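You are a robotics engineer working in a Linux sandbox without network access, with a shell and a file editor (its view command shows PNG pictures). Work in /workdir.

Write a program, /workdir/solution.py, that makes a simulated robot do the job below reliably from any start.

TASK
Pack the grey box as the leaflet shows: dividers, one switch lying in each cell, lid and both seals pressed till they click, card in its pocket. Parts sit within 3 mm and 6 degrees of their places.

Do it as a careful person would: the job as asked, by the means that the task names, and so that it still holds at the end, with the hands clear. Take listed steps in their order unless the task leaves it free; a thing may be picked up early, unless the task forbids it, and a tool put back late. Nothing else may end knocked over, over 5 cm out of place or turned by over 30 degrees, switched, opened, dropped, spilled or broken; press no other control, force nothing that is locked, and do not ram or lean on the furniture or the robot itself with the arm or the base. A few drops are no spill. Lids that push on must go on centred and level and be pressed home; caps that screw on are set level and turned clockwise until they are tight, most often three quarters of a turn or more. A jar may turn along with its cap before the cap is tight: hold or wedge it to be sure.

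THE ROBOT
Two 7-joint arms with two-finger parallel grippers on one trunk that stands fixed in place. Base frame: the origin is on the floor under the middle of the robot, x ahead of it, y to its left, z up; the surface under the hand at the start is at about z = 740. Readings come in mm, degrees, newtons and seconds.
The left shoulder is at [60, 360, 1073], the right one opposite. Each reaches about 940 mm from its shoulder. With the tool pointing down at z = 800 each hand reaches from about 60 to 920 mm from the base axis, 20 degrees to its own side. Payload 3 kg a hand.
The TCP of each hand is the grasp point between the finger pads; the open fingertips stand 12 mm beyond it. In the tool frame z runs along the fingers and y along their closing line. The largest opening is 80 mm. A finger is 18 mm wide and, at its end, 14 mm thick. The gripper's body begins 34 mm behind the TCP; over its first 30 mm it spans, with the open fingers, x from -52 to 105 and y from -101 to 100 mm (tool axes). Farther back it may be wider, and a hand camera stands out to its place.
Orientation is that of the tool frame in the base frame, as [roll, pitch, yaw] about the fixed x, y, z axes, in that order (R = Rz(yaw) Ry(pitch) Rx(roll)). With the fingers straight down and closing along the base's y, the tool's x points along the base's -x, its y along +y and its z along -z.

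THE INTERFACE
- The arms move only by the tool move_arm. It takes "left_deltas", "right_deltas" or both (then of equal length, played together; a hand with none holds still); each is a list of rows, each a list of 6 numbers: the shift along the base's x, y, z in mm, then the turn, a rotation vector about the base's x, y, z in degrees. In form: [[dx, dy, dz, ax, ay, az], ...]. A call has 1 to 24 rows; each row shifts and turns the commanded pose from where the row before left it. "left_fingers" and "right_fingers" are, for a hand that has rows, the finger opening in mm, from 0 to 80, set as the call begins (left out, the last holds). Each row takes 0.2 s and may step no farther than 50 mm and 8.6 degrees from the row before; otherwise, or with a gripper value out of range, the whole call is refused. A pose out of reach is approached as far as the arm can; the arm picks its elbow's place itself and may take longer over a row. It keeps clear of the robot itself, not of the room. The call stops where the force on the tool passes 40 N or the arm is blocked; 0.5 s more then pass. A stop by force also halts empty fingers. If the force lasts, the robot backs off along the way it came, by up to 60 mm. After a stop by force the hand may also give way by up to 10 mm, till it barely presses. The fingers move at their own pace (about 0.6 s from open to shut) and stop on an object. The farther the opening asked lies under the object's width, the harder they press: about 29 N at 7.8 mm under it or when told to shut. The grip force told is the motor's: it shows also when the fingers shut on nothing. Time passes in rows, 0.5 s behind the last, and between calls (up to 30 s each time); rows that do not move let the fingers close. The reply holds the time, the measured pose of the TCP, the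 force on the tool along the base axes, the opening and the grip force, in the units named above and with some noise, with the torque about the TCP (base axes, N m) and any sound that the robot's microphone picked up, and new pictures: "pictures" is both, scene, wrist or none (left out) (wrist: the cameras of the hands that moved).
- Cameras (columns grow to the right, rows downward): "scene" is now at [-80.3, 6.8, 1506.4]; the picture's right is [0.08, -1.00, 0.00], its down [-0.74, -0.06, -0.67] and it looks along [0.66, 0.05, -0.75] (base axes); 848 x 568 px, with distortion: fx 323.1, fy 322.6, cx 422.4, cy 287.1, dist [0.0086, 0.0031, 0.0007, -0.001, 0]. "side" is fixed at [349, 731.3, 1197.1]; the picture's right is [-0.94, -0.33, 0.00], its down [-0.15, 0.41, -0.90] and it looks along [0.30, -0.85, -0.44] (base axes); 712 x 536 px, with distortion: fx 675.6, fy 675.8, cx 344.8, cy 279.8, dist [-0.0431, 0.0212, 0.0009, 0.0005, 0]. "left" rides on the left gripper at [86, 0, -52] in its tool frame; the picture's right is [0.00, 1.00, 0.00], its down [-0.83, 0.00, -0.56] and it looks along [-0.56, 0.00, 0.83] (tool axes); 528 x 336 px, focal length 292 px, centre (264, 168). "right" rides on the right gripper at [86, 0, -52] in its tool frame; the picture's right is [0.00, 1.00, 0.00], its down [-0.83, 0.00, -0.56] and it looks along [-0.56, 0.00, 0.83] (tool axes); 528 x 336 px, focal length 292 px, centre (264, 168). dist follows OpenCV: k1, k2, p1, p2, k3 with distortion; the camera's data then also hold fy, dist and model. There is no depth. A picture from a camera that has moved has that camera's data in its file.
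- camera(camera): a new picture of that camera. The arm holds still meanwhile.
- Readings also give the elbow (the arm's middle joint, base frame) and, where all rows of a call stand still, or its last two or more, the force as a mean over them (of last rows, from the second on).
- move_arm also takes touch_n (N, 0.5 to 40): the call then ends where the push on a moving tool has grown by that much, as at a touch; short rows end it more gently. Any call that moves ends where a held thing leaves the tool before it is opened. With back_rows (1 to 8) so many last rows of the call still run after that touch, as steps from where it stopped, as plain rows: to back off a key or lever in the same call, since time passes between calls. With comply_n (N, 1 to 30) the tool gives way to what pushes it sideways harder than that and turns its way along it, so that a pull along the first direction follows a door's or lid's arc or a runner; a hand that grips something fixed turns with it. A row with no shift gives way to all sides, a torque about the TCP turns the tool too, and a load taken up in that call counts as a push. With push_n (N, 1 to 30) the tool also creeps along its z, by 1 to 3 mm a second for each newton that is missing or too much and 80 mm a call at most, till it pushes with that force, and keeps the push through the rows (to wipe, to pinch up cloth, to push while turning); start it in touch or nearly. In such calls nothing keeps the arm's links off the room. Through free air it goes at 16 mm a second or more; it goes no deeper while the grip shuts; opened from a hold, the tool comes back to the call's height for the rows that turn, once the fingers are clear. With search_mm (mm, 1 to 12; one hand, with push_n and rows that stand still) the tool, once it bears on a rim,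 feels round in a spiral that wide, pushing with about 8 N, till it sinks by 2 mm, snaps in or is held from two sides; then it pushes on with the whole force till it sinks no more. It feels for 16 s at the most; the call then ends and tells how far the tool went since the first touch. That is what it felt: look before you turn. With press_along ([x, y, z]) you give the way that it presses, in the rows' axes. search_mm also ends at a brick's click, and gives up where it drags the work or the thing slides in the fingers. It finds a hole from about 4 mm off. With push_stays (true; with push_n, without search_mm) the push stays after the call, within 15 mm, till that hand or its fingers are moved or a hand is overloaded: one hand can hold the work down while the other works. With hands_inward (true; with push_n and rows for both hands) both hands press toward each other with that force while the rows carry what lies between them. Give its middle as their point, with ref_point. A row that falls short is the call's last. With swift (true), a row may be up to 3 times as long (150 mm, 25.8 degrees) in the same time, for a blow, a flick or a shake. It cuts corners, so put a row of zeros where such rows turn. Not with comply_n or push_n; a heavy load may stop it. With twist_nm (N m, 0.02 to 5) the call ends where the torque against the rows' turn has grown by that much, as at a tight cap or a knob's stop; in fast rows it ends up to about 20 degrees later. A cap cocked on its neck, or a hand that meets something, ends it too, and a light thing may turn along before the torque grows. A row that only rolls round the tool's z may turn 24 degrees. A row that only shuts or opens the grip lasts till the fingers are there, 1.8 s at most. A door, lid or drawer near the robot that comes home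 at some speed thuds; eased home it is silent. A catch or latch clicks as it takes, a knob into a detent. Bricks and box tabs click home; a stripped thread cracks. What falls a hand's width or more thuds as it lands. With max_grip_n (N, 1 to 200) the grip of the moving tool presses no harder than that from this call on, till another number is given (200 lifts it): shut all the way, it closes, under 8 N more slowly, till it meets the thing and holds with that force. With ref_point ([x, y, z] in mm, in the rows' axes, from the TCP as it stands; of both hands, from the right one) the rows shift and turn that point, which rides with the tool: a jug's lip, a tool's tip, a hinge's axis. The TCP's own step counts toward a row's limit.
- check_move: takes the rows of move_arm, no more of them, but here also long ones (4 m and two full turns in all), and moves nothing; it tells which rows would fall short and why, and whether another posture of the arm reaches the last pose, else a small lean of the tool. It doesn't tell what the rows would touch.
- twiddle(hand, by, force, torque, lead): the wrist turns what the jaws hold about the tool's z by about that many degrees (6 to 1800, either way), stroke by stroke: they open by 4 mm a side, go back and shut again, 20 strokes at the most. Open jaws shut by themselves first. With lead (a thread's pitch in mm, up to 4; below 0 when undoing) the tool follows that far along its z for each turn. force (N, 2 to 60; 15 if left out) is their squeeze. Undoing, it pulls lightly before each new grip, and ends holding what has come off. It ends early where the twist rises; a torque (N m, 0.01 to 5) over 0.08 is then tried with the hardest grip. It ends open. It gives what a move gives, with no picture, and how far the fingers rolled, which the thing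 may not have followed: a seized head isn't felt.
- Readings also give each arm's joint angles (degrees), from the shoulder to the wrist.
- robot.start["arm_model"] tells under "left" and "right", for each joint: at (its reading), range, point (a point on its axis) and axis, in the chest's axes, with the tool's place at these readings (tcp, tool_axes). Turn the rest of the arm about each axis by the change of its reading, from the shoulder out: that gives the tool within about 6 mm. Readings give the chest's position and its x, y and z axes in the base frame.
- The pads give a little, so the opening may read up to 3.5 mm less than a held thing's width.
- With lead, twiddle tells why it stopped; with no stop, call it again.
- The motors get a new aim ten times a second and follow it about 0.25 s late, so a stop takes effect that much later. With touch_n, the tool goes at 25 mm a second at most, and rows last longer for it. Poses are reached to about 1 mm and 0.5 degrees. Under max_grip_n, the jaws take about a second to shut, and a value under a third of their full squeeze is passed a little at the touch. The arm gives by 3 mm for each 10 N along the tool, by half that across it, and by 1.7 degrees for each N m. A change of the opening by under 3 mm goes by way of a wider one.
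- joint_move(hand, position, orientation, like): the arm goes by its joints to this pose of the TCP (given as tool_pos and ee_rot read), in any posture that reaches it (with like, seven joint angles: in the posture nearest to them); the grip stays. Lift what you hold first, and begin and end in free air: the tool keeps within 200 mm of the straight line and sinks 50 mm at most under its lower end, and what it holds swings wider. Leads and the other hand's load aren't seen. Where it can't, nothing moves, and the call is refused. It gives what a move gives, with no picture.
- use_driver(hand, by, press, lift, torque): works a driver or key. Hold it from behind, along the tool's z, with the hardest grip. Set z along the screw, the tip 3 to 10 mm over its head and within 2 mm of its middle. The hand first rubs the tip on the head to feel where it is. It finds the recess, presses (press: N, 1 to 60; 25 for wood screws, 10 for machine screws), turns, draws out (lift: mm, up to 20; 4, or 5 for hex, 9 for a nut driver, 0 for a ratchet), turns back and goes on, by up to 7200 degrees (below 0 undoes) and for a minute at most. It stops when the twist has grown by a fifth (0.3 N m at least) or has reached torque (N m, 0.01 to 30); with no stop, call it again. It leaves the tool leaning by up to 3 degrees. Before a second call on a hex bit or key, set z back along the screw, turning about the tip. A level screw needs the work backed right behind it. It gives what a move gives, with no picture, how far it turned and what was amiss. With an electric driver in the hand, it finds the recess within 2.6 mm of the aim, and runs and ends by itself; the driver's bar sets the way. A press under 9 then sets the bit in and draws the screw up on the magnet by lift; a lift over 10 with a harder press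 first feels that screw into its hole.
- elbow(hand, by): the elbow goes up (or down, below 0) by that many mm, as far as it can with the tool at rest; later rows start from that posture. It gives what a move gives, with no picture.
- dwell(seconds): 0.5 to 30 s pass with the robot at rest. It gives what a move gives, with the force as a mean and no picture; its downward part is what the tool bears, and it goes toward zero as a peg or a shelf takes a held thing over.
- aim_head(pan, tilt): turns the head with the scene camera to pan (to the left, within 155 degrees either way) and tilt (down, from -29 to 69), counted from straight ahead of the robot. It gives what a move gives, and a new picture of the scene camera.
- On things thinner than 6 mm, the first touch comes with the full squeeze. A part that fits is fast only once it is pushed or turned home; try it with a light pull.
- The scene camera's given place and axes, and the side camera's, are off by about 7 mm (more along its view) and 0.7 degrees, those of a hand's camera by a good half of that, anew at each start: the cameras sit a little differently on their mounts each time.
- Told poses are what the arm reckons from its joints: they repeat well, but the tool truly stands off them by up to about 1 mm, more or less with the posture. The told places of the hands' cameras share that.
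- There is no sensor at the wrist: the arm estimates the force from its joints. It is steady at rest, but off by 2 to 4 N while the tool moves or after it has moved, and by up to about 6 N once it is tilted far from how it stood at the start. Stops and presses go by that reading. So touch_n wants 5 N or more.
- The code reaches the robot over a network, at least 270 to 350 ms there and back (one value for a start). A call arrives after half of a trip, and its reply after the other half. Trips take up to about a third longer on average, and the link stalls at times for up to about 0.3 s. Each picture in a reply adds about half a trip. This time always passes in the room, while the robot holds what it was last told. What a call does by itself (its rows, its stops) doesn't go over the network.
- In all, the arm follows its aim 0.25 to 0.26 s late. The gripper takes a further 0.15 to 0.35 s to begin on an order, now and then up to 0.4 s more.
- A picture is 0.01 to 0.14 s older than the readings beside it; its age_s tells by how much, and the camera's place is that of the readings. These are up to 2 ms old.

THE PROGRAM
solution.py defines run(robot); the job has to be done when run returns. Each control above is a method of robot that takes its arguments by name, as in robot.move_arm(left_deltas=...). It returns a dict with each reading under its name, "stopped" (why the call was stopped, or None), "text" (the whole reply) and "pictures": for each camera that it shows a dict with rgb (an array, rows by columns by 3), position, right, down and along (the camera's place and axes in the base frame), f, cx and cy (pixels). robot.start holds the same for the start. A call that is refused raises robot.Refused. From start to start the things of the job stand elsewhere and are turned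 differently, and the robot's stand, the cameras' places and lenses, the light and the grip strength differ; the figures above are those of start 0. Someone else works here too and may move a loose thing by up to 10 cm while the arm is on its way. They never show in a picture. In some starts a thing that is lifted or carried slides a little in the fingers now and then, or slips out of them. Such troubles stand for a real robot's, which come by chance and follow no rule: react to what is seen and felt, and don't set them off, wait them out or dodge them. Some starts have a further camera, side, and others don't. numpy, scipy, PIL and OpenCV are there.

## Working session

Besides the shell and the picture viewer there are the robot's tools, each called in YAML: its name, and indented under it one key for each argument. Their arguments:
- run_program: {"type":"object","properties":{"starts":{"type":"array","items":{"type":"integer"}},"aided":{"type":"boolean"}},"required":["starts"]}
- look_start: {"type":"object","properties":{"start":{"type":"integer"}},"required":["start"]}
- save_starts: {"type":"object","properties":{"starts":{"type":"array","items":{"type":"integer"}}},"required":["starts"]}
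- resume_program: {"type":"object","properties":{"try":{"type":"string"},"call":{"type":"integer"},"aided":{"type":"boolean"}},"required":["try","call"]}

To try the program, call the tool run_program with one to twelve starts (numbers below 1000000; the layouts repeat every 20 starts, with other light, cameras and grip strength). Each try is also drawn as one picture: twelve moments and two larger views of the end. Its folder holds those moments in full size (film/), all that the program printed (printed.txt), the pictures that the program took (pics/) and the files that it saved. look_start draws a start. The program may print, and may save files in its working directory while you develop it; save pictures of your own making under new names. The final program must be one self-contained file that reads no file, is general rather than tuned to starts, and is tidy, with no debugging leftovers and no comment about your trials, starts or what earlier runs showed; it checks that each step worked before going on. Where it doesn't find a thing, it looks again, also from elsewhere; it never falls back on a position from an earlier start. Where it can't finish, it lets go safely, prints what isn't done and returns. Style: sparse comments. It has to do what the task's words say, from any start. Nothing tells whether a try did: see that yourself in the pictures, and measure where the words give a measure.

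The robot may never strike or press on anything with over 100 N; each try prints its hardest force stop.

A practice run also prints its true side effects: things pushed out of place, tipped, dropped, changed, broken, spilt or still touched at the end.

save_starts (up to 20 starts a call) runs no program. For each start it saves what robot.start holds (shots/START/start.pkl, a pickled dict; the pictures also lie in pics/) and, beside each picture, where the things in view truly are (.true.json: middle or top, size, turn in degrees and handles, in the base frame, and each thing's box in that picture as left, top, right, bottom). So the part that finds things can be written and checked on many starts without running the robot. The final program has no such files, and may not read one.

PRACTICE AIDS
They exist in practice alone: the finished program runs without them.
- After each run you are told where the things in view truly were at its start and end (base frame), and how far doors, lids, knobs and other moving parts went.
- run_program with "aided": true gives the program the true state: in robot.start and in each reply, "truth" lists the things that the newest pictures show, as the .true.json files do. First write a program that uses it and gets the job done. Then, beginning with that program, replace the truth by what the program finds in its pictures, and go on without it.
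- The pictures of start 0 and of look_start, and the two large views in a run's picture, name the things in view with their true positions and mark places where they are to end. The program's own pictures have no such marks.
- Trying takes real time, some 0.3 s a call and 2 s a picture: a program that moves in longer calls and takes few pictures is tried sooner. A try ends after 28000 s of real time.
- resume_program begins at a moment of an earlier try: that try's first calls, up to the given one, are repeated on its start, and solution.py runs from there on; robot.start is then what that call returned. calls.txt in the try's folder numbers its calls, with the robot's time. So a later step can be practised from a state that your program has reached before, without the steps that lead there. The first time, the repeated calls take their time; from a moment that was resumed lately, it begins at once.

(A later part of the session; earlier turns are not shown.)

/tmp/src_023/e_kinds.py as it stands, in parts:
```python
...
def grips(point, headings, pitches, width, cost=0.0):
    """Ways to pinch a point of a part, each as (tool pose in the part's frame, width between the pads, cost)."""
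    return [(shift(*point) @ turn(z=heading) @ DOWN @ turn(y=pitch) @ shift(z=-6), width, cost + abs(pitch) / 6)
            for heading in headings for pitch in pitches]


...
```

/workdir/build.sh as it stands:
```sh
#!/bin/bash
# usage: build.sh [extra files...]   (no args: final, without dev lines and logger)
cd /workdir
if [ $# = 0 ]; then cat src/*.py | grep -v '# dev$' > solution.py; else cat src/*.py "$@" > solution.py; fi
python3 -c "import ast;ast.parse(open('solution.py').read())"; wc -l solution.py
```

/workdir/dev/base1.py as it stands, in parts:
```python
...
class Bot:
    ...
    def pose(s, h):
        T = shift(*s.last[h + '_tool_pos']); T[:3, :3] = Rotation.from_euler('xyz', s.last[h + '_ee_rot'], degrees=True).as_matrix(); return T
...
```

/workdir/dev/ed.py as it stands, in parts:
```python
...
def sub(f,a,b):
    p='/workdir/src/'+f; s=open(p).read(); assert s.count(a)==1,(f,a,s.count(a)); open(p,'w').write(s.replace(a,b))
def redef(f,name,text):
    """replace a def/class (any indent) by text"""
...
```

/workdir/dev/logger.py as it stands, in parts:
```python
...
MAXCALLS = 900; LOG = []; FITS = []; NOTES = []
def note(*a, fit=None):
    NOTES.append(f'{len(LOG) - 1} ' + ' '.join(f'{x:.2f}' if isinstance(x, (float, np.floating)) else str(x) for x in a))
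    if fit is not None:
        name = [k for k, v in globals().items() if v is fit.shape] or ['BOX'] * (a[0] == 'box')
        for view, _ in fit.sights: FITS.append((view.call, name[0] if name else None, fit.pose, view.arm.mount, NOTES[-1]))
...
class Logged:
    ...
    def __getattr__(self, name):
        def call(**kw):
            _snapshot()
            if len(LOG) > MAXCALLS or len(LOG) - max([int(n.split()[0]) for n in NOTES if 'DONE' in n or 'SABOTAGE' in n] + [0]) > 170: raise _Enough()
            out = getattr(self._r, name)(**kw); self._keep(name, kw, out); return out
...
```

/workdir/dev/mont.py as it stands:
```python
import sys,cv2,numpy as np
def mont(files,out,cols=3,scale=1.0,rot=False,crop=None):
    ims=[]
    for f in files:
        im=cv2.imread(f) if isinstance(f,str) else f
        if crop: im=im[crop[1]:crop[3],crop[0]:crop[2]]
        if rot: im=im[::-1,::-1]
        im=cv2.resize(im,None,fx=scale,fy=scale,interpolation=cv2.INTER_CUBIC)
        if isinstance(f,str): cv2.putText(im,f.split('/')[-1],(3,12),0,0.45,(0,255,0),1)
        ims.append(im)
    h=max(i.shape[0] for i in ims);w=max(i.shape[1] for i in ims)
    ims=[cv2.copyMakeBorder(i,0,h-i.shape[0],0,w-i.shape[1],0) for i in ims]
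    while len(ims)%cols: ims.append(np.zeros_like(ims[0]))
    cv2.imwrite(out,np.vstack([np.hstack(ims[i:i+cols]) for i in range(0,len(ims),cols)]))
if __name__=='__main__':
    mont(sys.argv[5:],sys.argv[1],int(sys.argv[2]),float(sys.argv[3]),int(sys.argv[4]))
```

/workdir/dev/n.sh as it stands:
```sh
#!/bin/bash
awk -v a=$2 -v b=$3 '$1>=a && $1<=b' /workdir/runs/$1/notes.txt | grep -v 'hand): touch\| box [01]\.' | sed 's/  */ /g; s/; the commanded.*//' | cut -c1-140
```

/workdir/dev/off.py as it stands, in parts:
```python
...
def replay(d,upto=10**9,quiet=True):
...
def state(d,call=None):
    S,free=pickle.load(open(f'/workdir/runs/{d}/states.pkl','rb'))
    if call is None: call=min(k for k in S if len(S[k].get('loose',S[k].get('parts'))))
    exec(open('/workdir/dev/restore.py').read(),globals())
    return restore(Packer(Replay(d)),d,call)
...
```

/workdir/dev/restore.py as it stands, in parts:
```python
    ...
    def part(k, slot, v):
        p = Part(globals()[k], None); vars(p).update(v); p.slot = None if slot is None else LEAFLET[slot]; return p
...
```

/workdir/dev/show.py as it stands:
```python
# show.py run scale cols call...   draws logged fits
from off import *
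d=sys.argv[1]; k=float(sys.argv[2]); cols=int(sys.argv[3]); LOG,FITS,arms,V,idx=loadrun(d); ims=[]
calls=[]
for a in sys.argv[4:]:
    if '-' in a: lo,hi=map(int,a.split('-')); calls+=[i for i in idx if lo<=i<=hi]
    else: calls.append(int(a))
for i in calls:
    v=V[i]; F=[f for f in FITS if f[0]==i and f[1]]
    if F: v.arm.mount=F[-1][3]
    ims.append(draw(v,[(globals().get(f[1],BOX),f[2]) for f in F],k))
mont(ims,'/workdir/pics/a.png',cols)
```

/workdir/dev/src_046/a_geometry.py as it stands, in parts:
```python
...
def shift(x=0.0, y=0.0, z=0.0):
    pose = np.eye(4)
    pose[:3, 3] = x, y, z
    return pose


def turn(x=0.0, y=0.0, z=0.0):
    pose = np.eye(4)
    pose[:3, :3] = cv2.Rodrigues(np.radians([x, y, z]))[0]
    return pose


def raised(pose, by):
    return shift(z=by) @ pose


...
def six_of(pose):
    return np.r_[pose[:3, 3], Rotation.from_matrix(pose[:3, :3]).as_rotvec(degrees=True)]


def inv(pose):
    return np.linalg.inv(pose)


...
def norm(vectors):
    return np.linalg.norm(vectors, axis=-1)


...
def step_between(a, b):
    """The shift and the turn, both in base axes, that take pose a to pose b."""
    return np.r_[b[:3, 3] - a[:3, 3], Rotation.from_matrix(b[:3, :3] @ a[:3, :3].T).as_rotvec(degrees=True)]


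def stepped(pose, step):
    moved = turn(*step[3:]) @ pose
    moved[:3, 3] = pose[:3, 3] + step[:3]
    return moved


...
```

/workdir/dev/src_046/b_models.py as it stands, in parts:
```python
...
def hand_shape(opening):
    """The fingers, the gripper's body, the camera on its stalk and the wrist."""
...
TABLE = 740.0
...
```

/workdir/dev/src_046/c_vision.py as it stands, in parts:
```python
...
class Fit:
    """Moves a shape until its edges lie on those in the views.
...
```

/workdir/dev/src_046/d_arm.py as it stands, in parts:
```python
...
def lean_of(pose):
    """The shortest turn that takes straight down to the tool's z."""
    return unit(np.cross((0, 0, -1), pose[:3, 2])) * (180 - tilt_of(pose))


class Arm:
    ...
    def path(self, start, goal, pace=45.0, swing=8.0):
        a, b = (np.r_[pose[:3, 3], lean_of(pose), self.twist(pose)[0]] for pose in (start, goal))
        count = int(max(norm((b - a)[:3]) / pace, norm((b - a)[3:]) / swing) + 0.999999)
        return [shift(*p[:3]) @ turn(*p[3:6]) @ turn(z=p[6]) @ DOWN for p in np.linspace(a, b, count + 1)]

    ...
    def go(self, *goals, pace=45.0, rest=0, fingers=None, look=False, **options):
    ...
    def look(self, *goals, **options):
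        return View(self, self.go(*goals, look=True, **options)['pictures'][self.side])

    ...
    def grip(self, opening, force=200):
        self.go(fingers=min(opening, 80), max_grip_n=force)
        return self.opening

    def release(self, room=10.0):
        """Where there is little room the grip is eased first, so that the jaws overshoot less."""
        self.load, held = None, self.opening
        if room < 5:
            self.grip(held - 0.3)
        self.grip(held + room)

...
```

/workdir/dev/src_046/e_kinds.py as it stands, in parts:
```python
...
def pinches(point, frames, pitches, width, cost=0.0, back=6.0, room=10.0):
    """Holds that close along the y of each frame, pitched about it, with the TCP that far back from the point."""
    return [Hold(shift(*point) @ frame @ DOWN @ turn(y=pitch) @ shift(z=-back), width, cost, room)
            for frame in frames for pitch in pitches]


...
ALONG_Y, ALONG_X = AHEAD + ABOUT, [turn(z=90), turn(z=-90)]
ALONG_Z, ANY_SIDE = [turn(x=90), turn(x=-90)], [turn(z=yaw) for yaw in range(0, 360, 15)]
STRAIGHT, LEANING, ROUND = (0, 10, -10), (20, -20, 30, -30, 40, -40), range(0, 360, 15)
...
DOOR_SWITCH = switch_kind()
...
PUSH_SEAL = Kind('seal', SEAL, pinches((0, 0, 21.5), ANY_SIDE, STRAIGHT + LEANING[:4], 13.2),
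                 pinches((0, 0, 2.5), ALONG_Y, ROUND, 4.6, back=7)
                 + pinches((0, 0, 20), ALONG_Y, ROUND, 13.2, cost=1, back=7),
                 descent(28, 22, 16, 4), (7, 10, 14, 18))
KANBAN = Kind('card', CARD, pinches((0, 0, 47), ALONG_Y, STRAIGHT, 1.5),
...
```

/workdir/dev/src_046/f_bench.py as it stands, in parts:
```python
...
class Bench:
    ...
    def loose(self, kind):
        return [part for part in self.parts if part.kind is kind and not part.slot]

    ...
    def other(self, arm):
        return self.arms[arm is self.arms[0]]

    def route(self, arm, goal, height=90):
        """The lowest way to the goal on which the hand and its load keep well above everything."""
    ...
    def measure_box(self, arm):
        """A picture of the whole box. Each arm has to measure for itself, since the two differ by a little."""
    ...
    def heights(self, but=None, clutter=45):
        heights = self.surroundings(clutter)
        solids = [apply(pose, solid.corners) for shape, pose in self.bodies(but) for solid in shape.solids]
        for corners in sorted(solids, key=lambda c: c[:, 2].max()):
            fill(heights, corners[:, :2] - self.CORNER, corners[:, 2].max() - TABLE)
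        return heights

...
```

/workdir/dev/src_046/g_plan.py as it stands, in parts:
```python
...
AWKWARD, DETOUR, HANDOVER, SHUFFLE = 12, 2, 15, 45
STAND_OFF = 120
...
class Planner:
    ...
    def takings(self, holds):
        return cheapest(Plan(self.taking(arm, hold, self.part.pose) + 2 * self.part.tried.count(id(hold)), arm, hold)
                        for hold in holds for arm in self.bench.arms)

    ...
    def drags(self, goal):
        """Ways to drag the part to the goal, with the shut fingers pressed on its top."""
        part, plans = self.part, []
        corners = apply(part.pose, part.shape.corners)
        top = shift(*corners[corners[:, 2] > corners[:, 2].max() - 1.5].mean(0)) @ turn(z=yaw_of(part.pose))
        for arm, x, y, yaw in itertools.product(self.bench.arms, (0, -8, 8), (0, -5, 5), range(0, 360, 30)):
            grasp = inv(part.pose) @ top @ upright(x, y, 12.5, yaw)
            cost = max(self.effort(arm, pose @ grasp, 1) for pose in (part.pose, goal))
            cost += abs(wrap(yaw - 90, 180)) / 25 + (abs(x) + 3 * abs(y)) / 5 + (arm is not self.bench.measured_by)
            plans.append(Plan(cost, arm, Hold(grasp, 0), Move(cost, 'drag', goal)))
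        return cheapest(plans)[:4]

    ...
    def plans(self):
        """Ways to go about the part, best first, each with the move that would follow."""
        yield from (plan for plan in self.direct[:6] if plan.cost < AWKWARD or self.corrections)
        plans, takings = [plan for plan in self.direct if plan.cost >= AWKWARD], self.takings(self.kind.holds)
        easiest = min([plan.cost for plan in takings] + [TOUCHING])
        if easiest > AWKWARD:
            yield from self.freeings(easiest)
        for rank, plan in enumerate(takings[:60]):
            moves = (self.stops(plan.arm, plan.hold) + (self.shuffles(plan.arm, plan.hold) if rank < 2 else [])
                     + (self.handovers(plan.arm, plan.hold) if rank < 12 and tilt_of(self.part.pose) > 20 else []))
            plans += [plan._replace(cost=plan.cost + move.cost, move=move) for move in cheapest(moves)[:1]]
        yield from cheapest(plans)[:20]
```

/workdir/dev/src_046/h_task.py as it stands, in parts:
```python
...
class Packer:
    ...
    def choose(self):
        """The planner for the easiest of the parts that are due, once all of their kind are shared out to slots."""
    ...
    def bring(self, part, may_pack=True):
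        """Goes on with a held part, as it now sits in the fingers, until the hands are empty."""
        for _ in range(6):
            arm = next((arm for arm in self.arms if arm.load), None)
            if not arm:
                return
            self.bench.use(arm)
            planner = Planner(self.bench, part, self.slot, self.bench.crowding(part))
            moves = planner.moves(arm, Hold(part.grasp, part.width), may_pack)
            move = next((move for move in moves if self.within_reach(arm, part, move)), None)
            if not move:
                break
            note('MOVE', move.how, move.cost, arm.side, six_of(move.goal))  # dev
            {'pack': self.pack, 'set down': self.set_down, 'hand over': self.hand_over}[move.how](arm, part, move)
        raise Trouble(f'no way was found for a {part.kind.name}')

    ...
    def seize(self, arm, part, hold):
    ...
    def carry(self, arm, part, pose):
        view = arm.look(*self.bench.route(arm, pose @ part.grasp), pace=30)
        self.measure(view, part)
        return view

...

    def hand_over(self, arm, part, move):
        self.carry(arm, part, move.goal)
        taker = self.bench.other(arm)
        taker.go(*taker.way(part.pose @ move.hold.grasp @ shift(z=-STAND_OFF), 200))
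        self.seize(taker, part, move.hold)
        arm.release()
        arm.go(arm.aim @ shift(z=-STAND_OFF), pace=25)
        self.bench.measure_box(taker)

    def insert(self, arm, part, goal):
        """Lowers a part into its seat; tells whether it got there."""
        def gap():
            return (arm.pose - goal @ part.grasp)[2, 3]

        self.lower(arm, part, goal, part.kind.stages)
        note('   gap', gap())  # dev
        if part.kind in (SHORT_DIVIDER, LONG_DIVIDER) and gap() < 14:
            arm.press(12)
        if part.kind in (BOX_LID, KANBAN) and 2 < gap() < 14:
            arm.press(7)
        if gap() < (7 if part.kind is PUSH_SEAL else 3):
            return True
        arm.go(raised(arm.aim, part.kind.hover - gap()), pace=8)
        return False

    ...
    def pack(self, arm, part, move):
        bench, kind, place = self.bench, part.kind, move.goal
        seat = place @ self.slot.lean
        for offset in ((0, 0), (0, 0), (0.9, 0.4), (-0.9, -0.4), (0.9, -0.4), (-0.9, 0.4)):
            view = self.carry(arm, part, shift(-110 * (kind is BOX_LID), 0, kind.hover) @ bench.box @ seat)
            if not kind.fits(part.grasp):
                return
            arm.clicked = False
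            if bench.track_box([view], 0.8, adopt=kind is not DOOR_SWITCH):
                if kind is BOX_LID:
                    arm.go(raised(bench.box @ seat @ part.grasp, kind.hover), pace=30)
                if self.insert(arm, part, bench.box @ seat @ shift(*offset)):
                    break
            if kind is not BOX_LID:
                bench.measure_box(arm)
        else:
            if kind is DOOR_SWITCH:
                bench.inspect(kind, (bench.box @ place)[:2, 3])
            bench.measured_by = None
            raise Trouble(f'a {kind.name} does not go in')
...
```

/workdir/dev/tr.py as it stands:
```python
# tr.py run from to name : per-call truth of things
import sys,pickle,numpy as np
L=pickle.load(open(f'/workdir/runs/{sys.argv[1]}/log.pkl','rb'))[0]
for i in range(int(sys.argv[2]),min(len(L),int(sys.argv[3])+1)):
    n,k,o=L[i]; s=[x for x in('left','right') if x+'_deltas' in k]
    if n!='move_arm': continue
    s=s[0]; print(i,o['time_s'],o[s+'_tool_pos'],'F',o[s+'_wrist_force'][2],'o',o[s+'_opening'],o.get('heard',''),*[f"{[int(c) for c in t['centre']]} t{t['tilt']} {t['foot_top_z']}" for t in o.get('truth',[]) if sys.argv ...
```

```bash
cd /workdir; dev/n.sh 046_start8 160 232 | grep -v "box 3" | head -50; echo; dev/n.sh 046_start10 232 252 | head -20; cd dev; python3 tr.py 046_start10 238 243 "box lid" | cut -c1-150
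```

```text
163 track switch 0.86 179 [-0.29 -1.08 -0.07 -0.05 0.08 -0.66]
167 grip 7.40 [ 1.3 2.4 -0.6]
169 MOVE pack 0.87 right [ 64.33 -28.25 4. 0. 0. 0. ]
170 held switch 0.67 28 [ 0.34 -0.09 0.02 0.02 -0.33 -0.01] 7.40
170 SWUNG 0.83 21 [ 1.99 -0.2 0.93 0.02 -9.82 0.12]
174 feel True [ 0.47 -0.63 4.61 -0.01 0.13 -0.1 ] [1.8 0.4 1.9]
174 gap 4.61
177 held switch 0.83 23 [-0.03 0.05 -0.05 -0.02 0.03 0.18] 7.10
181 feel True [ 0.29 0.85 4.62 0.03 -0.08 -0.08] [2.4 1. 0.7]
181 gap 4.62
184 held switch 0.83 23 [ 0.03 0.08 -0.01 -0.01 0.01 0.08] 7.10
188 feel True [ 0.02 -0.27 4.31 0. 0.11 -0.14] [1.8 0.5 1.6]
188 gap 4.31
191 held switch 0.96 21 [-0.25 0. 0. 0. -0.06 -0.04] 7.10
195 feel True [-0.18 0.18 3.55 0.08 -0.18 -0.44] [ 2.2 -0.2 0.7]
195 gap 3.55
198 held switch 0.94 21 [ 0.05 0.08 -0.01 -0.02 0.03 0.07] 7.10
202 feel True [ 0.12 0.46 3.2 0.14 0.02 -0.05] [ 2.4 -1.2 1.7]
202 gap 3.20
205 held switch 0.92 21 [-0.02 -0.05 0. 0. -0. 0.01] 7.10
209 feel True [ 0.11 0.37 3.18 -0.06 -0.08 0.04] [ 3.1 -0.6 1.7]
209 gap 3.18
214 locate [(0.26, 0.21, 493), (0.26, 0.21, 489), (0.24, 0.18, 382), (0.23, 0.17, 409)]
214 TROUBLE a switch does not go in
215 MOVE set down 6.71 right [500. 105. 740. 0. 0. -0.14]
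216 held switch 0.95 21 [ 0.21 0.09 0.04 -0.01 -0.03 -0.12] 7.10
219 feel True [-0.1 0.39 4.04 -0.09 0.09 0.02] [ 1.4 -0.2 0.6]
226 located switch 1 0.92 [-157.79 -49.55 0.39 -0.66 0.31 94.21]
226 PLAN switch pack 2.07 left [501.48 106.35 4.07] [ 64.33 -28.25 0. ] hold 7.40 0.00 0.00
229 track switch 0.90 171 [ 0.24 -0.23 -0.18 -0.13 0.08 -0.16]

232 box 3.00 0.81 3271 [-0.02 -0.03 -0.22 -0.01 0.02 0.02]
232 track switch 0.71 357 [-0.32 0.8 0.18 0. 0.13 -0.7 ]
232 ADMIT switch [-0.32 0.8 0.18 0. 0.13 -0.7 ]
232 track switch 0.78 400 [-0.56 -0.66 0.01 0.05 0.07 -0.41]
232 ADMIT switch [-0.56 -0.66 0.01 0.05 0.07 -0.41]
232 track switch 0.72 361 [-0.82 0.51 -0.2 0.03 0.11 -0.4 ]
232 ADMIT switch [-0.82 0.51 -0.2 0.03 0.11 -0.4 ]
232 track switch 0.79 408 [-0.86 -0.2 0.03 0.04 0.1 0.56]
232 ADMIT switch [-0.86 -0.2 0.03 0.04 0.1 0.56]
232 track switch 0.73 394 [-0.42 -1.82 -0.01 -0.01 0.06 -0.15]
232 ADMIT switch [-0.42 -1.82 -0.01 -0.01 0.06 -0.15]
232 track switch 0.74 389 [-0.68 0.16 -0.04 0.02 0.06 -0.26]
232 ADMIT switch [-0.68 0.16 -0.04 0.02 0.06 -0.26]
232 PLAN lid pack 2.06 left [391.18 153.52 92.85] [ 0. 0. 180.] hold 9.80 180.00 0.00
234 UNWIND right [-0.4, -7.2, -23.8, 135.9, -3.7, 50.6, -21.9] [ 0.2 0. 0.1 0. -0.2 0.2]
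236 box 3.00 0.91 1230 [ 0.67 -0.73 0.6 0.01 -0.01 -0.33]
237 track lid 0.97 277 [-0.87 -1.02 0.13 -0.15 0.07 -0.26]
241 grip 0.00 [-0.1 0.3 1.1]
243 TROUBLE the fingers missed a lid
246 locate [(1.33, 0.95, 1060), (1.33, 0.95, 1060), (1.25, 0.95, 1060), (1.14, 0.75, 935)]
238 525.8 [392.4, 152.7, 808.2] F 1.3 o 19.6 
239 527.9 [393.0, 152.8, 778.2] F 0.8 o 19.6 
240 529.5 [392.5, 153.0, 762.4] F 1.6 o 19.6 
241 531.0 [392.5, 153.0, 762.4] F 1.1 o 0.0 
242 532.4 [392.5, 153.0, 762.4] F 0.7 o 20.0 
243 534.0 [392.2, 152.9, 832.4] F -0.4 o 20.0 
```

```bash
cd /workdir/dev && cat > e1.py <<'EOF'
from ed import *
redef('h_task.py','hand_over','''
    def hand_over(self, arm, part, move):
        """The taking hand looks at the part from two sides before it grips."""
        self.carry(arm, part, move.goal)
        taker, tool = self.bench.other(arm), part.pose @ move.hold.grasp
        aside = min((tool @ shift(z=-STAND_OFF) @ turn(z=roll) for roll in (60, -60)), key=taker.strain)
        views = [taker.look(*taker.way(aside, 200), fingers=80), taker.look(tool @ shift(z=-STAND_OFF), tool @ shift(z=-90))]
        for spread in ((2.5, 2.5, 2.5, 8, 8, 8), (1, 1, 1, 3, 3, 3)):
            fit = Fit(views, part.shape, part.pose, spread, [(hand_shape(part.width), arm.pose)])
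            note('offered', fit.support, fit.count, fit.x, fit=fit)  # dev
            part.pose = fit.pose if fit.support > 0.6 else part.pose
        taker.grip(move.hold.width + move.hold.room)
        self.seize(taker, part, move.hold)
        arm.release()
        arm.go(arm.aim @ shift(z=-STAND_OFF), pace=25)
        self.bench.measure_box(taker)
''')
sub('h_task.py','''        if gap() < (7 if part.kind is PUSH_SEAL else 3):''','''        if gap() < {PUSH_SEAL: 7.5, DOOR_SWITCH: 6}.get(part.kind, 3):''')
sub('h_task.py','''        for offset in ((0, 0), (0, 0), (0.9, 0.4), (-0.9, -0.4), (0.9, -0.4), (-0.9, 0.4)):''','''        offsets = np.array([(0, 0), (0, 0), (0.9, 0.4), (-0.9, -0.4), (0.9, -0.4), (-0.9, 0.4)])
        for offset in offsets * (3 if kind is PUSH_SEAL else 1):''')
sub('h_task.py','''bench.box @ seat @ shift(*offset)):''','''shift(*arm.aim[:2, :2] @ offset) @ bench.box @ seat):''')
sub('e_kinds.py','''                 pinches((0, 0, 2.5), ALONG_Y, ROUND, 4.6, back=7)
''','''                 pinches((0, 0, 0.8), ALONG_Y, range(60, 121, 15), 4.6, back=7.7)
                 + pinches((0, 0, 0.8), ALONG_Y, range(240, 301, 15), 4.6, back=7.7)
                 + pinches((0, 0, 3), ANY_SIDE[::2], range(140, 221, 20), 4.6, back=7)
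''')
sub('g_plan.py','''        part, plans = self.part, []
''','''        part, plans = self.part, []
        way = [stepped(part.pose, share * step_between(part.pose, goal)) for share in np.linspace(0, 1, 5)]
''')
sub('g_plan.py','''for pose in (part.pose, goal))''','''for pose in way)''')
sub('g_plan.py','''        if easiest > AWKWARD:
''','''        rolls = self.kind is PUSH_SEAL and not self.part.tried
        if easiest > AWKWARD + 10 * rolls:
''')
EOF
python3 e1.py; sed -i 's/> 170: raise/> 230: raise/' logger.py; cat > t1.py <<'EOF'
from off import *
import off
for c in (288,297,306,315,324):
    P=state('046_start7',c); b=P.bench; t=time.time(); pl=P.choose(); 
    print(c,[(round(p.cost,1),p.arm.side,p.hold.width,round(norm(lean_of(pl.part.pose@p.hold.grasp)))) for p in pl.takings(pl.kind.holds)[:5]])
    print('   ',[(p.move.how,round(p.cost,1),p.hold.width) for p in itertools.islice(pl.plans(),4)],round(time.time()-t,1))
print(len(PUSH_SEAL.holds))
EOF
python3 t1.py
```

```text
288 []
    [('drag', np.float64(12.9), 0), ('drag', np.float64(13.3), 0), ('drag', np.float64(14.0), 0), ('drag', np.float64(16.1), 0)] 1.8
297 []
    [('drag', np.float64(4.1), 0), ('drag', np.float64(4.4), 0), ('drag', np.float64(4.5), 0), ('drag', np.float64(4.6), 0)] 1.2
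306 []
    [('drag', np.float64(14.0), 0), ('drag', np.float64(14.5), 0), ('drag', np.float64(15.2), 0), ('drag', np.float64(15.6), 0)] 1.2
315 [(np.float64(15.0), 'right', 4.6, 2), (np.float64(15.4), 'left', 4.6, 2), (np.float64(16.0), 'right', 13.2, 2), (np.float64(16.2), 'right', 4.6, 17), (np.float64(16.4), 'left', 13.2, 2)]
    [('hand over', np.float64(45.6), 4.6), ('hand over', np.float64(48.5), 4.6), ('hand over', np.float64(50.9), 4.6), ('hand over', np.float64(51.9), 4.6)] 11.9
324 [(np.float64(6.0), 'right', 13.2, 2), (np.float64(6.4), 'left', 13.2, 2), (np.float64(15.0), 'right', 4.6, 2), (np.float64(15.4), 'left', 4.6, 2), (np.float64(16.2), 'right', 4.6, 17)]
    [('hand over', np.float64(45.6), 4.6), ('hand over', np.float64(48.5), 4.6), ('hand over', np.float64(50.9), 4.6), ('set down', np.float64(51.8), 13.2)] 11.8
292
```

```bash
cd /workdir/dev && cat > t1.py <<'EOF'
from off import *
ims=[]
for c in (288,297,324):
    P=state('046_start7',c); b=P.bench; h=b.heights()[350:560,330:540]; s=b.sights[350:560,330:540]
    ims.append(cv2.resize(cv2.applyColorMap(np.uint8(np.clip(h.T[::-1,::-1]*4.,0,255)),cv2.COLORMAP_JET),None,fx=2,fy=2,interpolation=0))
    p=b.loose(PUSH_SEAL)[0]; print(p.middle,p.pose[:3,2])
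ims.append(cv2.resize(cv2.applyColorMap(np.uint8(s.T[::-1,::-1]*80),cv2.COLORMAP_JET),None,fx=2,fy=2,interpolation=0))
mont(ims,'/workdir/pics/a.png',4)
EOF
python3 t1.py
```

```text
[ 538.25 -158.98  753.64] [ 0.    0.02 -1.  ]
[ 526.04 -174.21  747.39] [0.73 0.69 0.01]
[ 507.4  -166.19  747.24] [0.27 0.96 0.03]
```

View /workdir/pics/a.png

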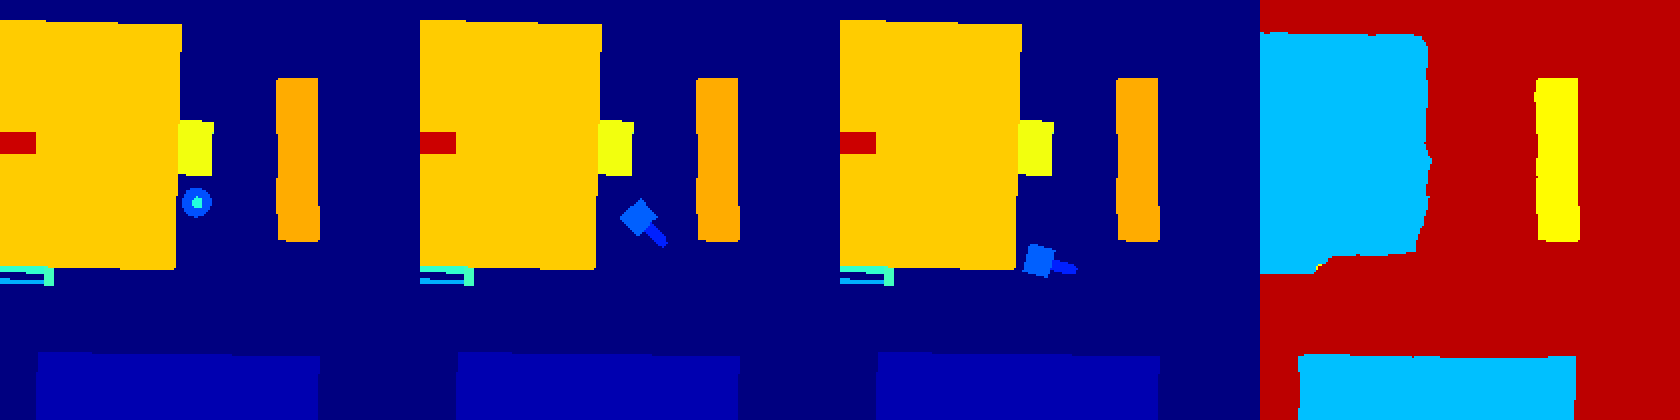

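```bash
cd /workdir/dev && cat > e1.py <<'EOF'
from ed import *
sub('e_kinds.py','''13.2, cost=1, back=7),
''','''13.2, cost=1, back=7.7)
                 + pinches((0, 0, 12.5), ALONG_Z, ROUND, 25, cost=3, back=7.7),
''')
EOF
python3 e1.py; cat > sab.py <<'EOF'


# ---- development only: drops parts to practise the recoveries
_carry = Packer.carry; _S = {}
def _dropping(self, arm, part, pose):
    if not _S:
        _S['dice'] = np.random.default_rng(int(abs(sum(LOG[0][2]['pictures']['scene']['position'])) * 100) + SEED); _S['left'] = dict(DROPS)
    dice = _S['dice']; name = part.kind.name
    to_box = norm((pose - self.bench.box)[:2, 3]) < 125 and pose[2, 3] < TABLE + 90
    if _S['left'].get(name) and to_box and norm(step_between(arm.aim, pose @ part.grasp)[:3]) > 40 and dice.random() < CHANCE.get(name, 1):
        _S['left'][name] -= 1
        way = self.bench.route(arm, pose @ part.grasp)
        poses = [p for a, b in zip([arm.aim] + way, way) for p in arm.path(a, b, 30)[1:]]
        near = [k for k, p in enumerate(poses) if norm((p - poses[-1])[:2, 3]) < NEAR]
        k = max(1, dice.choice(near)); swing = turn(y=dice.uniform(-20, 20))
        arm.go(*poses[:k], pace=30); arm.go(raised(arm.aim, 4) @ swing)
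        note('SABOTAGE', name, six_of(inv(self.bench.box) @ part.pose)[:3])
        arm.load = None
        arm.go(*[raised(p, 4) @ swing for p in poses[k:k + 3]], pace=30, fingers=arm.opening + 8, rest=2)
        arm.load = part
        arm.go(raised(arm.aim, 15)); arm.grip(0)
    return _carry(self, arm, part, pose)
Packer.carry = _dropping
EOF
cat > p1.py <<'EOF'
SEED = 1; NEAR = 70; MAXCALLS = 1100
DROPS = {'switch': 4, 'seal': 2, 'card': 2}; CHANCE = {'switch': 0.5}
EOF
cd ..; ./build.sh dev/logger.py dev/sab.py dev/p1.py
```

```text
1785 solution.py
```

run_program:
  starts: [14,15,17,18,19]
  aided: true

```text
start 14: the program ran to its end; ended at 1967 s after 691 calls; force stops 0; side effects: none; picture: runs/047_start14/film.png
truly, at the start (base frame, mm): grey returnable box middle [500.0, 6.0, 760.0], turned -90.0 degrees; short divider middle [369.0, -98.0, 759.0], turned -90.0 degrees; short divider middle [335.0, -98.0, 759.0], turned -90.0 degrees; long divider middle [403.0, -98.0, 759.0], turned -90.0 degrees; finished switch middle [462.0, 239.0, 751.0], turned 124.0 degrees; finished switch middle [323.0, 33.0, 751.0], turned 122.0 degrees; finished switch middle [463.0, 164.0, 751.0], turned 175.0 degrees; finished switch middle [729.0, 248.0, 751.0], turned 27.0 degrees; finished switch middle [610.0, 284.0, 751.0], turned 146.0 degrees; finished switch middle [547.0, 179.0, 751.0], turned 59.0 degrees; pink kanban card middle [300.0, -98.0, 768.0], turned -90.0 degrees; yellow box lid middle [326.0, 203.0, 753.0], turned 92.0 degrees; red push seal middle [590.0, -14.0, 752.0], turned 28.0 degrees; red push seal middle [658.0, 32.0, 752.0], turned -73.0 degrees; white glide track middle [538.0, 373.0, 759.0], turned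 -90.0 degrees; leaflet middle [809.0, -32.0, 873.0], turned -96.0 degrees
truly, at the end (base frame, mm): grey returnable box middle [498.0, 6.0, 760.0], turned -90.0 degrees; short divider middle [504.0, -26.0, 760.0], turned 180.0 degrees; short divider middle [504.0, 37.0, 760.0], turned 0.0 degrees; long divider middle [504.0, 6.0, 760.0], turned -90.0 degrees; finished switch middle [475.0, -59.0, 755.0], turned -90.0 degrees; finished switch middle [475.0, 5.0, 755.0], turned -90.0 degrees; finished switch middle [533.0, 71.0, 755.0], turned -89.0 degrees; finished switch middle [534.0, 5.0, 755.0], turned -90.0 degrees; finished switch middle [477.0, 71.0, 755.0], turned -91.0 degrees; finished switch middle [533.0, -59.0, 755.0], turned -89.0 degrees; pink kanban card middle [428.0, -29.0, 761.0], turned -90.0 degrees; yellow box lid middle [504.0, 6.0, 786.0], turned 90.0 degrees; red push seal middle [504.0, -104.0, 778.0], turned -139.0 degrees; red push seal middle [505.0, 116.0, 778.0], turned -19.0 degrees; first cover tip middle [540.0, -478.0, 758.0], slid to 0.0 (shut 0.0, open 4.0); short blue post middle [382.0, 522.0, 775.0], turned -90.0 degrees
truly, parts that move: first cover tip slides from 0 (shut) to 4 (open) mm: 0 at the start, 0 to 0 on the way, 0 at the end; second cover tip slides from 0 (shut) to 4 (open) mm: 0 at the start, 0 to 0 on the way, 0 at the end
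Stopped: a card is out of reach. Not done: the card.
100 a part slipped out of the fingers; 182 a part slipped out of the fingers; 217 the fingers missed a switch; 333 a part slipped out of the fingers; 442 a part slipped out of the fingers; 461 a part slipped out of the fingers; 506 no way was found for a seal; 525 the fingers missed a seal; 636 a part slipped out of the fingers; 640 a card is out of reach; 643 a card is out of reach; 657 a card is out of reach; 660 a card is out of reach; 663 a card is out of reach; 666 a card is out of reach; 6
cpu 400 s, calls 692

start 15: the program ran to its end; ended at 998 s after 313 calls; force stops 0; side effects: none; picture: runs/047_start15/film.png
truly, at the start (base frame, mm): grey returnable box middle [609.0, -39.0, 760.0], turned -88.0 degrees; short divider middle [469.0, -148.0, 759.0], turned -90.0 degrees; short divider middle [435.0, -148.0, 759.0], turned -90.0 degrees; long divider middle [503.0, -148.0, 759.0], turned -90.0 degrees; finished switch middle [595.0, 221.0, 751.0], turned 19.0 degrees; finished switch middle [887.0, 222.0, 751.0], turned -24.0 degrees; finished switch middle [634.0, 128.0, 751.0], turned -20.0 degrees; finished switch middle [722.0, -3.0, 751.0], turned 69.0 degrees; finished switch middle [761.0, 249.0, 751.0], turned 74.0 degrees; finished switch middle [716.0, 134.0, 751.0], turned 19.0 degrees; pink kanban card middle [400.0, -148.0, 768.0], turned -90.0 degrees; yellow box lid middle [451.0, 100.0, 753.0], turned -87.0 degrees; red push seal middle [746.0, -78.0, 752.0], turned -49.0 degrees; red push seal middle [649.0, -260.0, 752.0], turned -176.0 degrees; white glide track middle [638.0, 323.0, 759.0], turned -90.0 degrees; second cover tip middle [640.0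, -464.0, 758.0], slid to 0.0 (shut 0.0, open 4.0)
truly, at the end (base frame, mm): grey returnable box middle [610.0, -38.0, 760.0], turned -88.0 degrees; short divider middle [616.0, -70.0, 760.0], turned -178.0 degrees; short divider middle [615.0, -5.0, 760.0], turned -178.0 degrees; long divider middle [616.0, -37.0, 760.0], turned -88.0 degrees; finished switch middle [642.0, 28.0, 755.0], turned -89.0 degrees; finished switch middle [629.0, -56.0, 777.0], turned -164.0 degrees; finished switch middle [652.0, -34.0, 755.0], turned -74.0 degrees; finished switch middle [672.0, -119.0, 791.0], turned -27.0 degrees; finished switch middle [640.0, -107.0, 773.0], turned -89.0 degrees; finished switch middle [649.0, -100.0, 755.0], turned -91.0 degrees; pink kanban card middle [400.0, -148.0, 768.0], turned -90.0 degrees; yellow box lid middle [451.0, 100.0, 753.0], turned -87.0 degrees; red push seal middle [746.0, -78.0, 752.0], turned -49.0 degrees; red push seal middle [649.0, -260.0, 752.0], turned -176.0 degrees; leaflet middle [885.0, -83.0, 873.0], turned -85.0 degrees; first cover tip middle [640.0, -528.0, 758.0], slid to 0.0 (shut 0.0, open 4.0)
truly, parts that move: second cover tip slides from 0 (shut) to 4 (open) mm: 0 at the start, 0 to 0 on the way, 0 at the end; first cover tip slides from 0 (shut) to 4 (open) mm: 0 at the start, 0 to 0 on the way, 0 at the end
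Stopped: the left arm fell short. Not done: the back row of switches, the front row of switches, the lid, the seals, the card.
131 a part slipped out of the fingers; 132 the left arm fell short; 145 a part slipped out of the fingers; 180 a switch is missing; 211 a part slipped out of the fingers; 250 a switch is missing; 260 a part slipped out of the fingers; 310 a part slipped out of the fingers; 311 the left arm fell short
cpu 231 s, calls 314

start 17: the program ran to its end; ended at 938 s after 234 calls; force stops 0; side effects: none; picture: runs/047_start17/film.png
truly, at the start (base frame, mm): grey returnable box middle [664.0, -46.0, 760.0], turned -90.0 degrees; short divider middle [519.0, -148.0, 759.0], turned -90.0 degrees; short divider middle [485.0, -148.0, 759.0], turned -90.0 degrees; long divider middle [553.0, -148.0, 759.0], turned -90.0 degrees; finished switch middle [616.0, 223.0, 751.0], turned 94.0 degrees; finished switch middle [795.0, -91.0, 751.0], turned -154.0 degrees; finished switch middle [680.0, 191.0, 751.0], turned 0.0 degrees; finished switch middle [661.0, 116.0, 751.0], turned -157.0 degrees; finished switch middle [799.0, 227.0, 751.0], turned 172.0 degrees; finished switch middle [796.0, 78.0, 751.0], turned 21.0 degrees; pink kanban card middle [450.0, -148.0, 768.0], turned -90.0 degrees; yellow box lid middle [504.0, 122.0, 753.0], turned -88.0 degrees; red push seal middle [682.0, -267.0, 752.0], turned -42.0 degrees; red push seal middle [461.0, -47.0, 752.0], turned -99.0 degrees; white glide track middle [688.0, 323.0, 759.0], turned -90.0 degrees; second cover tip middle [690.0, -464.0, 758.0], slid to 0.0 (shut 0.0, open 4.0)
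truly, at the end (base frame, mm): grey returnable box middle [665.0, -45.0, 760.0], turned -90.0 degrees; short divider middle [671.0, -76.0, 760.0], turned -180.0 degrees; short divider middle [671.0, -12.0, 760.0], turned -180.0 degrees; long divider middle [671.0, -44.0, 760.0], turned -90.0 degrees; finished switch middle [616.0, 223.0, 751.0], turned 94.0 degrees; finished switch middle [795.0, -91.0, 751.0], turned -154.0 degrees; finished switch middle [680.0, 191.0, 751.0], turned 0.0 degrees; finished switch middle [661.0, 116.0, 751.0], turned -157.0 degrees; finished switch middle [799.0, 227.0, 751.0], turned 172.0 degrees; finished switch middle [796.0, 78.0, 751.0], turned 21.0 degrees; pink kanban card middle [450.0, -148.0, 768.0], turned -90.0 degrees; yellow box lid middle [504.0, 122.0, 753.0], turned -88.0 degrees; red push seal middle [682.0, -267.0, 752.0], turned -42.0 degrees; red push seal middle [461.0, -47.0, 752.0], turned -99.0 degrees; green sign middle [456.0, 560.0, 766.0], turned -90.0 degrees; short blue post middle [532.0, 472.0, 775.0], turned -90.0 degrees
truly, parts that move: second cover tip slides from 0 (shut) to 4 (open) mm: 0 at the start, 0 to 0 on the way, 0 at the end; first cover tip slides from 0 (shut) to 4 (open) mm: 0 at the start, 0 to 0 on the way, 0 at the end
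Stopped: the box could not be measured. Not done: the back row of switches, the front row of switches, the lid, the seals, the card.
88 the box could not be measured; 97 a switch is not where it was; 111 the box could not be measured; 116 the box could not be measured; 124 the box could not be measured; 135 the box could not be measured; 143 the box could not be measured; 151 the box could not be measured; 159 the box could not be measured; 167 the box could not be measured; 178 the box could not be measured; 189 the box could not be measured; 197 the box could not be measured; 208 the box could not be measured; 219 the box c
cpu 291 s, calls 235

start 18: the program ran to its end; ended at 1494 s after 433 calls; force stops 0; side effects: none; picture: runs/047_start18/film.png
truly, at the start (base frame, mm): grey returnable box middle [514.0, -146.0, 760.0], turned -90.0 degrees; short divider middle [369.0, -248.0, 759.0], turned -90.0 degrees; short divider middle [335.0, -248.0, 759.0], turned -90.0 degrees; long divider middle [403.0, -248.0, 759.0], turned -90.0 degrees; finished switch middle [490.0, 100.0, 751.0], turned -133.0 degrees; finished switch middle [603.0, -330.0, 751.0], turned -179.0 degrees; finished switch middle [606.0, 96.0, 751.0], turned 57.0 degrees; finished switch middle [514.0, 30.0, 751.0], turned -2.0 degrees; finished switch middle [716.0, 118.0, 751.0], turned 80.0 degrees; finished switch middle [631.0, -101.0, 751.0], turned -110.0 degrees; pink kanban card middle [300.0, -248.0, 768.0], turned -90.0 degrees; yellow box lid middle [356.0, 26.0, 753.0], turned -95.0 degrees; red push seal middle [381.0, -131.0, 752.0], turned -175.0 degrees; red push seal middle [480.0, -376.0, 752.0], turned 9.0 degrees; white glide track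 middle [538.0, 223.0, 759.0], turned -90.0 degrees; small yellow bin middle [388.0, 228.0, 761.0], turned 3.0 degrees
truly, at the end (base frame, mm): grey returnable box middle [515.0, -146.0, 760.0], turned -90.0 degrees; short divider middle [521.0, -178.0, 760.0], turned 0.0 degrees; short divider middle [522.0, -114.0, 760.0], turned 0.0 degrees; long divider middle [521.0, -147.0, 760.0], turned -90.0 degrees; finished switch middle [555.0, -78.0, 755.0], turned -88.0 degrees; finished switch middle [548.0, -211.0, 755.0], turned -89.0 degrees; finished switch middle [549.0, -146.0, 755.0], turned -90.0 degrees; finished switch middle [547.0, -93.0, 780.0], turned -90.0 degrees; finished switch middle [495.0, -102.0, 770.0], turned -179.0 degrees; finished switch middle [487.0, -79.0, 755.0], turned -91.0 degrees; pink kanban card middle [300.0, -248.0, 768.0], turned -90.0 degrees; yellow box lid middle [356.0, 26.0, 753.0], turned -95.0 degrees; red push seal middle [381.0, -131.0, 752.0], turned -175.0 degrees; red push seal middle [480.0, -376.0, 752.0], turned 9.0 degrees; second cover tip middle [540.0, -564.0, 758.0], slid to 0.0 (shut 0.0, open 4.0); first cover tip middle [540.0, -628.0, 758.0], slid to 0.0 (shut 0.0, open 4.0)
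truly, parts that move: second cover tip slides from 0 (shut) to 4 (open) mm: 0 at the start, 0 to 0 on the way, 0 at the end; fourth cover tip slides from 0 (shut) to 4 (open) mm: 0 at the start, 0 to 0 on the way, 0 at the end; first cover tip slides from 0 (shut) to 4 (open) mm: 0 at the start, 0 to 0 on the way, 0 at the end
Stopped: a switch is missing. Not done: the front row of switches, the lid, the seals, the card.
24 a part slipped out of the fingers; 71 no way was found for a short divider; 180 a part slipped out of the fingers; 242 a part slipped out of the fingers; 272 a switch is missing; 302 the fingers missed a switch; 369 a part slipped out of the fingers; 399 a switch is missing
cpu 395 s, calls 434

start 19: the program ran to its end; ended at 782 s after 293 calls; force stops 0; side effects: none; picture: runs/047_start19/film.png
truly, at the start (base frame, mm): grey returnable box middle [725.0, -158.0, 760.0], turned -79.0 degrees; short divider middle [519.0, -248.0, 759.0], turned -90.0 degrees; short divider middle [485.0, -248.0, 759.0], turned -90.0 degrees; long divider middle [553.0, -248.0, 759.0], turned -90.0 degrees; finished switch middle [616.0, 95.0, 751.0], turned -4.0 degrees; finished switch middle [617.0, 15.0, 751.0], turned -2.0 degrees; finished switch middle [694.0, 86.0, 751.0], turned 1.0 degrees; finished switch middle [706.0, 13.0, 751.0], turned -1.0 degrees; finished switch middle [843.0, 179.0, 751.0], turned 94.0 degrees; finished switch middle [780.0, 107.0, 751.0], turned 81.0 degrees; pink kanban card middle [450.0, -248.0, 768.0], turned -90.0 degrees; yellow box lid middle [499.0, 20.0, 753.0], turned -90.0 degrees; red push seal middle [474.0, -134.0, 752.0], turned -110.0 degrees; red push seal middle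 [639.0, -335.0, 752.0], turned 140.0 degrees; long cream post middle [532.0, 310.0, 787.0], turned -90.0 degrees; small yellow bin middle [538.0, 228.0, 761.0], turned 3.0 degrees
truly, at the end (base frame, mm): grey returnable box middle [727.0, -156.0, 760.0], turned -78.0 degrees; short divider middle [726.0, -124.0, 760.0], turned -168.0 degrees; short divider middle [739.0, -186.0, 760.0], turned -168.0 degrees; long divider middle [732.0, -155.0, 760.0], turned -78.0 degrees; finished switch middle [747.0, -86.0, 755.0], turned -77.0 degrees; finished switch middle [475.0, -395.0, 751.0], turned 58.0 degrees; finished switch middle [694.0, 86.0, 751.0], turned 1.0 degrees; finished switch middle [760.0, -152.0, 755.0], turned -64.0 degrees; finished switch middle [843.0, 179.0, 751.0], turned 94.0 degrees; finished switch middle [780.0, 107.0, 751.0], turned 81.0 degrees; pink kanban card middle [450.0, -248.0, 768.0], turned -90.0 degrees; yellow box lid middle [499.0, 20.0, 753.0], turned -90.0 degrees; red push seal middle [474.0, -134.0, 752.0], turned -110.0 degrees; red push seal middle [639.0, -335.0, 752.0], turned 140.0 degrees; short blue post middle [532.0, 548.0, 775.0], turned -90.0 degrees; black pipe saddle middle [460.0, 554.0, 762.0], turned -84.0 degrees
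truly, parts that move: second cover tip slides from 0 (shut) to 4 (open) mm: 0 at the start, 0 to 0 on the way, 0 at the end
Stopped: the fingers missed a switch. Not done: the back row of switches, the front row of switches, the lid, the seals, the card.
94 a part slipped out of the fingers; 163 a part slipped out of the fingers; 172 the fingers missed a switch; 190 the fingers missed a switch; 199 the fingers missed a switch; 208 the fingers missed a switch; 217 the fingers missed a switch; 226 the fingers missed a switch; 244 the fingers missed a switch; 253 the fingers missed a switch
cpu 113 s, calls 294
```

```bash
cd /workdir; grep -h "calib\|mount\|marks" runs/047_start17/notes.txt | cut -c1-150 | head -12; awk '$1>=20 && $1<=116' runs/047_start17/notes.txt | grep "box\|TROUBLE\|PLAN" | sed 's/  */ /g' | cut -c1-100 | head -40; cd dev; python3 show.py 047_start17 1 3 76-90
```

```text
3 calib 0.90 [669.94 -49.28 743.28  -0.25   0.03 -90.11]
4 calib 0.80 [675.29 -41.2  739.5    0.02   0.01 -90.04]
5 calib 0.97 [670.81 -42.08 743.6    0.31   0.13 -90.12]
5 marks [(0.86, array([0.04, 0.61, 0.17])), (0.88, array([-0.58,  0.2 ,  0.2 ])), (0.91, array([-0.3 , -0.45,  0.24]))]
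5 mount [ 2.38 -2.58  2.42 -0.06  0.39  0.06] [669.38 -45.57 739.99   0.     0.   -89.98]
10 calib 0.86 [669.54 -50.61 749.68   0.17  -0.28 -90.2 ]
11 calib 0.81 [666.63 -47.54 748.98  -0.13  -0.18 -90.29]
12 calib 0.93 [669.18 -41.84 749.88  -0.04   0.26 -90.24]
12 marks [(0.41, array([-1.18,  1.31, -3.16])), (0.45, array([0.88, 1.31, 2.28])), (0.23, array([-0.25, -0.13, -3.4 ]))]
12 mount [ 35.42   2.37  12.95   0.23 -12.21  18.26] [ 670.66  -46.58  739.9    -0.     -0.   -112.17]
20 box 3.00 0.95 831 [ 0.29 -0.19 -0.4 0.05 0.06 -0.04]
28 box 0.80 0.90 610 [0.42 0.16 0.31 0.13 0.03 0.01]
40 box 3.00 0.95 945 [ 0.6 -0.03 -0.17 -0.04 0.01 0.11]
40 PLAN short divider pack 2.99 right [ 483.65 -148.11 -89.94] [-32.17 0. -90. ] hold 3 180.00 0.00
49 box 0.80 0.90 693 [ 0.2 -0.16 -0.32 0.05 -0.01 0.02]
61 box 3.00 0.94 1059 [-0.1 1.08 0.19 -0.02 0.03 -0.02]
61 PLAN long divider pack 2.11 right [ 551.65 -148.03 -89.94] [0. 0. 0.] hold 3 180.00 0.00
70 box 0.80 0.88 461 [-0. -0.08 0.54 -0.02 0.05 0.05]
82 box 3.00 0.94 1229 [ 0.14 0.58 -0.36 0.06 0.05 0.03]
82 PLAN switch pack 2.63 left [678.98 192.44 0.84] [-64.33 28.25 0. ] hold 7.40 0.00 0.00
85 box 3.00 0.14 1214 [-0.33 -0.74 0.02 0. -0.01 -0.56]
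87 box 3.00 0.22 1212 [-3.47 -0.01 -0.15 0.02 -0.03 -0.04]
88 TROUBLE the box could not be measured
91 PLAN switch pack 5.91 right [ 770.47 -136.52 -175.42] [ 0. 28.25 0. ] hold 7.40 180.00 0.00
94 box 3.00 0.18 1222 [ 1.01 2.22 0. -0. 0. 0.15]
96 box 3.00 0.94 1229 [ 0.93 0.07 -0.27 0.04 0.03 -0.07]
97 TROUBLE a switch is not where it was
103 box 3.00 0.94 2817 [-0.08 0. 0.15 0.02 0.04 -0.05]
107 box 3.00 0.15 2754 [-2.92 0.65 0.03 0. 0. -0.08]
108 box 3.00 0.16 1212 [ 0.09 -0.02 -0.05 0.01 -0. -0.72]
110 box 3.00 0.21 1213 [-3.03 -0.1 -0.28 0.02 -0.02 -0.01]
111 TROUBLE the box could not be measured
111 PLAN switch pack 6.14 left [678.69 184.08 -21.35] [-64.33 28.25 0. ] hold 7.40 0.00 0.00
113 box 3.00 0.23 1204 [ 0.2 -1.49 -0.15 0.03 -0.04 -0.19]
115 box 3.00 0.22 1210 [-2.87 -0.65 -0.29 0.02 -0.02 0. ]
116 TROUBLE the box could not be measured
```

```bash
cd /workdir/dev; cat > t1.py <<'EOF'
from off import *
import off
ls=off.least_squares
def l2(f,x,**k):
    r=ls(f,x,**k); print(k.get('loss'),r.nfev,r.status,round(r.cost),r.x); return r
off.least_squares=l2
P,V=replay('047_start17',13)
EOF
python3 t1.py; grep -h " mount " ../runs/0[34]*/notes.txt | cut -c1-55 | sort -u -k4 | awk '{gsub(/\[|\]/," "); print $3,$4,$5,$6,$7,$8}' | python3 -c "
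import sys,numpy as np
A=np.array([[float(x) for x in l.split()[:6]] for l in sys.stdin]); A=A[abs(A[:,0])<20]; print(len(A),A.mean(0).round(2),A.std(0).round(2),abs(A).max(0))"
```

```text
soft_l1 18 2 1158 [ 3.9  -2.25  2.25  0.04 -0.02  0.27 -3.77 -0.47 -0.   -0.01  0.03 -0.21]
soft_l1 9 2 1247 [ 2.42 -2.51  2.4  -0.02  0.4   0.11 -3.77 -0.44 -0.17 -0.01  0.04  0.08]
cauchy 8 2 567 [ 2.38 -2.58  2.42 -0.06  0.39  0.06 -3.71 -0.56 -0.01 -0.11  0.12  0.13]
soft_l1 38 2 357 [15.37 -2.75  9.31  0.25 -4.28  6.66 -4.29  1.06 -0.    0.01  0.01 -7.94]
soft_l1 5 2 357 [15.35 -2.85  9.43  0.25 -4.27  6.65 -4.29  1.06 -0.16  0.01  0.01 -7.93]
cauchy 29 2 241 [ 35.42   2.37  12.95   0.23 -12.21  18.26  -4.03   1.1   -0.1    0.     0.   -21.97]
73 [ 0.5  -0.34 -0.54  0.05 -0.08  0.05] [2.41 2.39 5.   0.29 0.26 0.26] [ 7.23  5.01 10.02  0.72  0.9   0.92]
```

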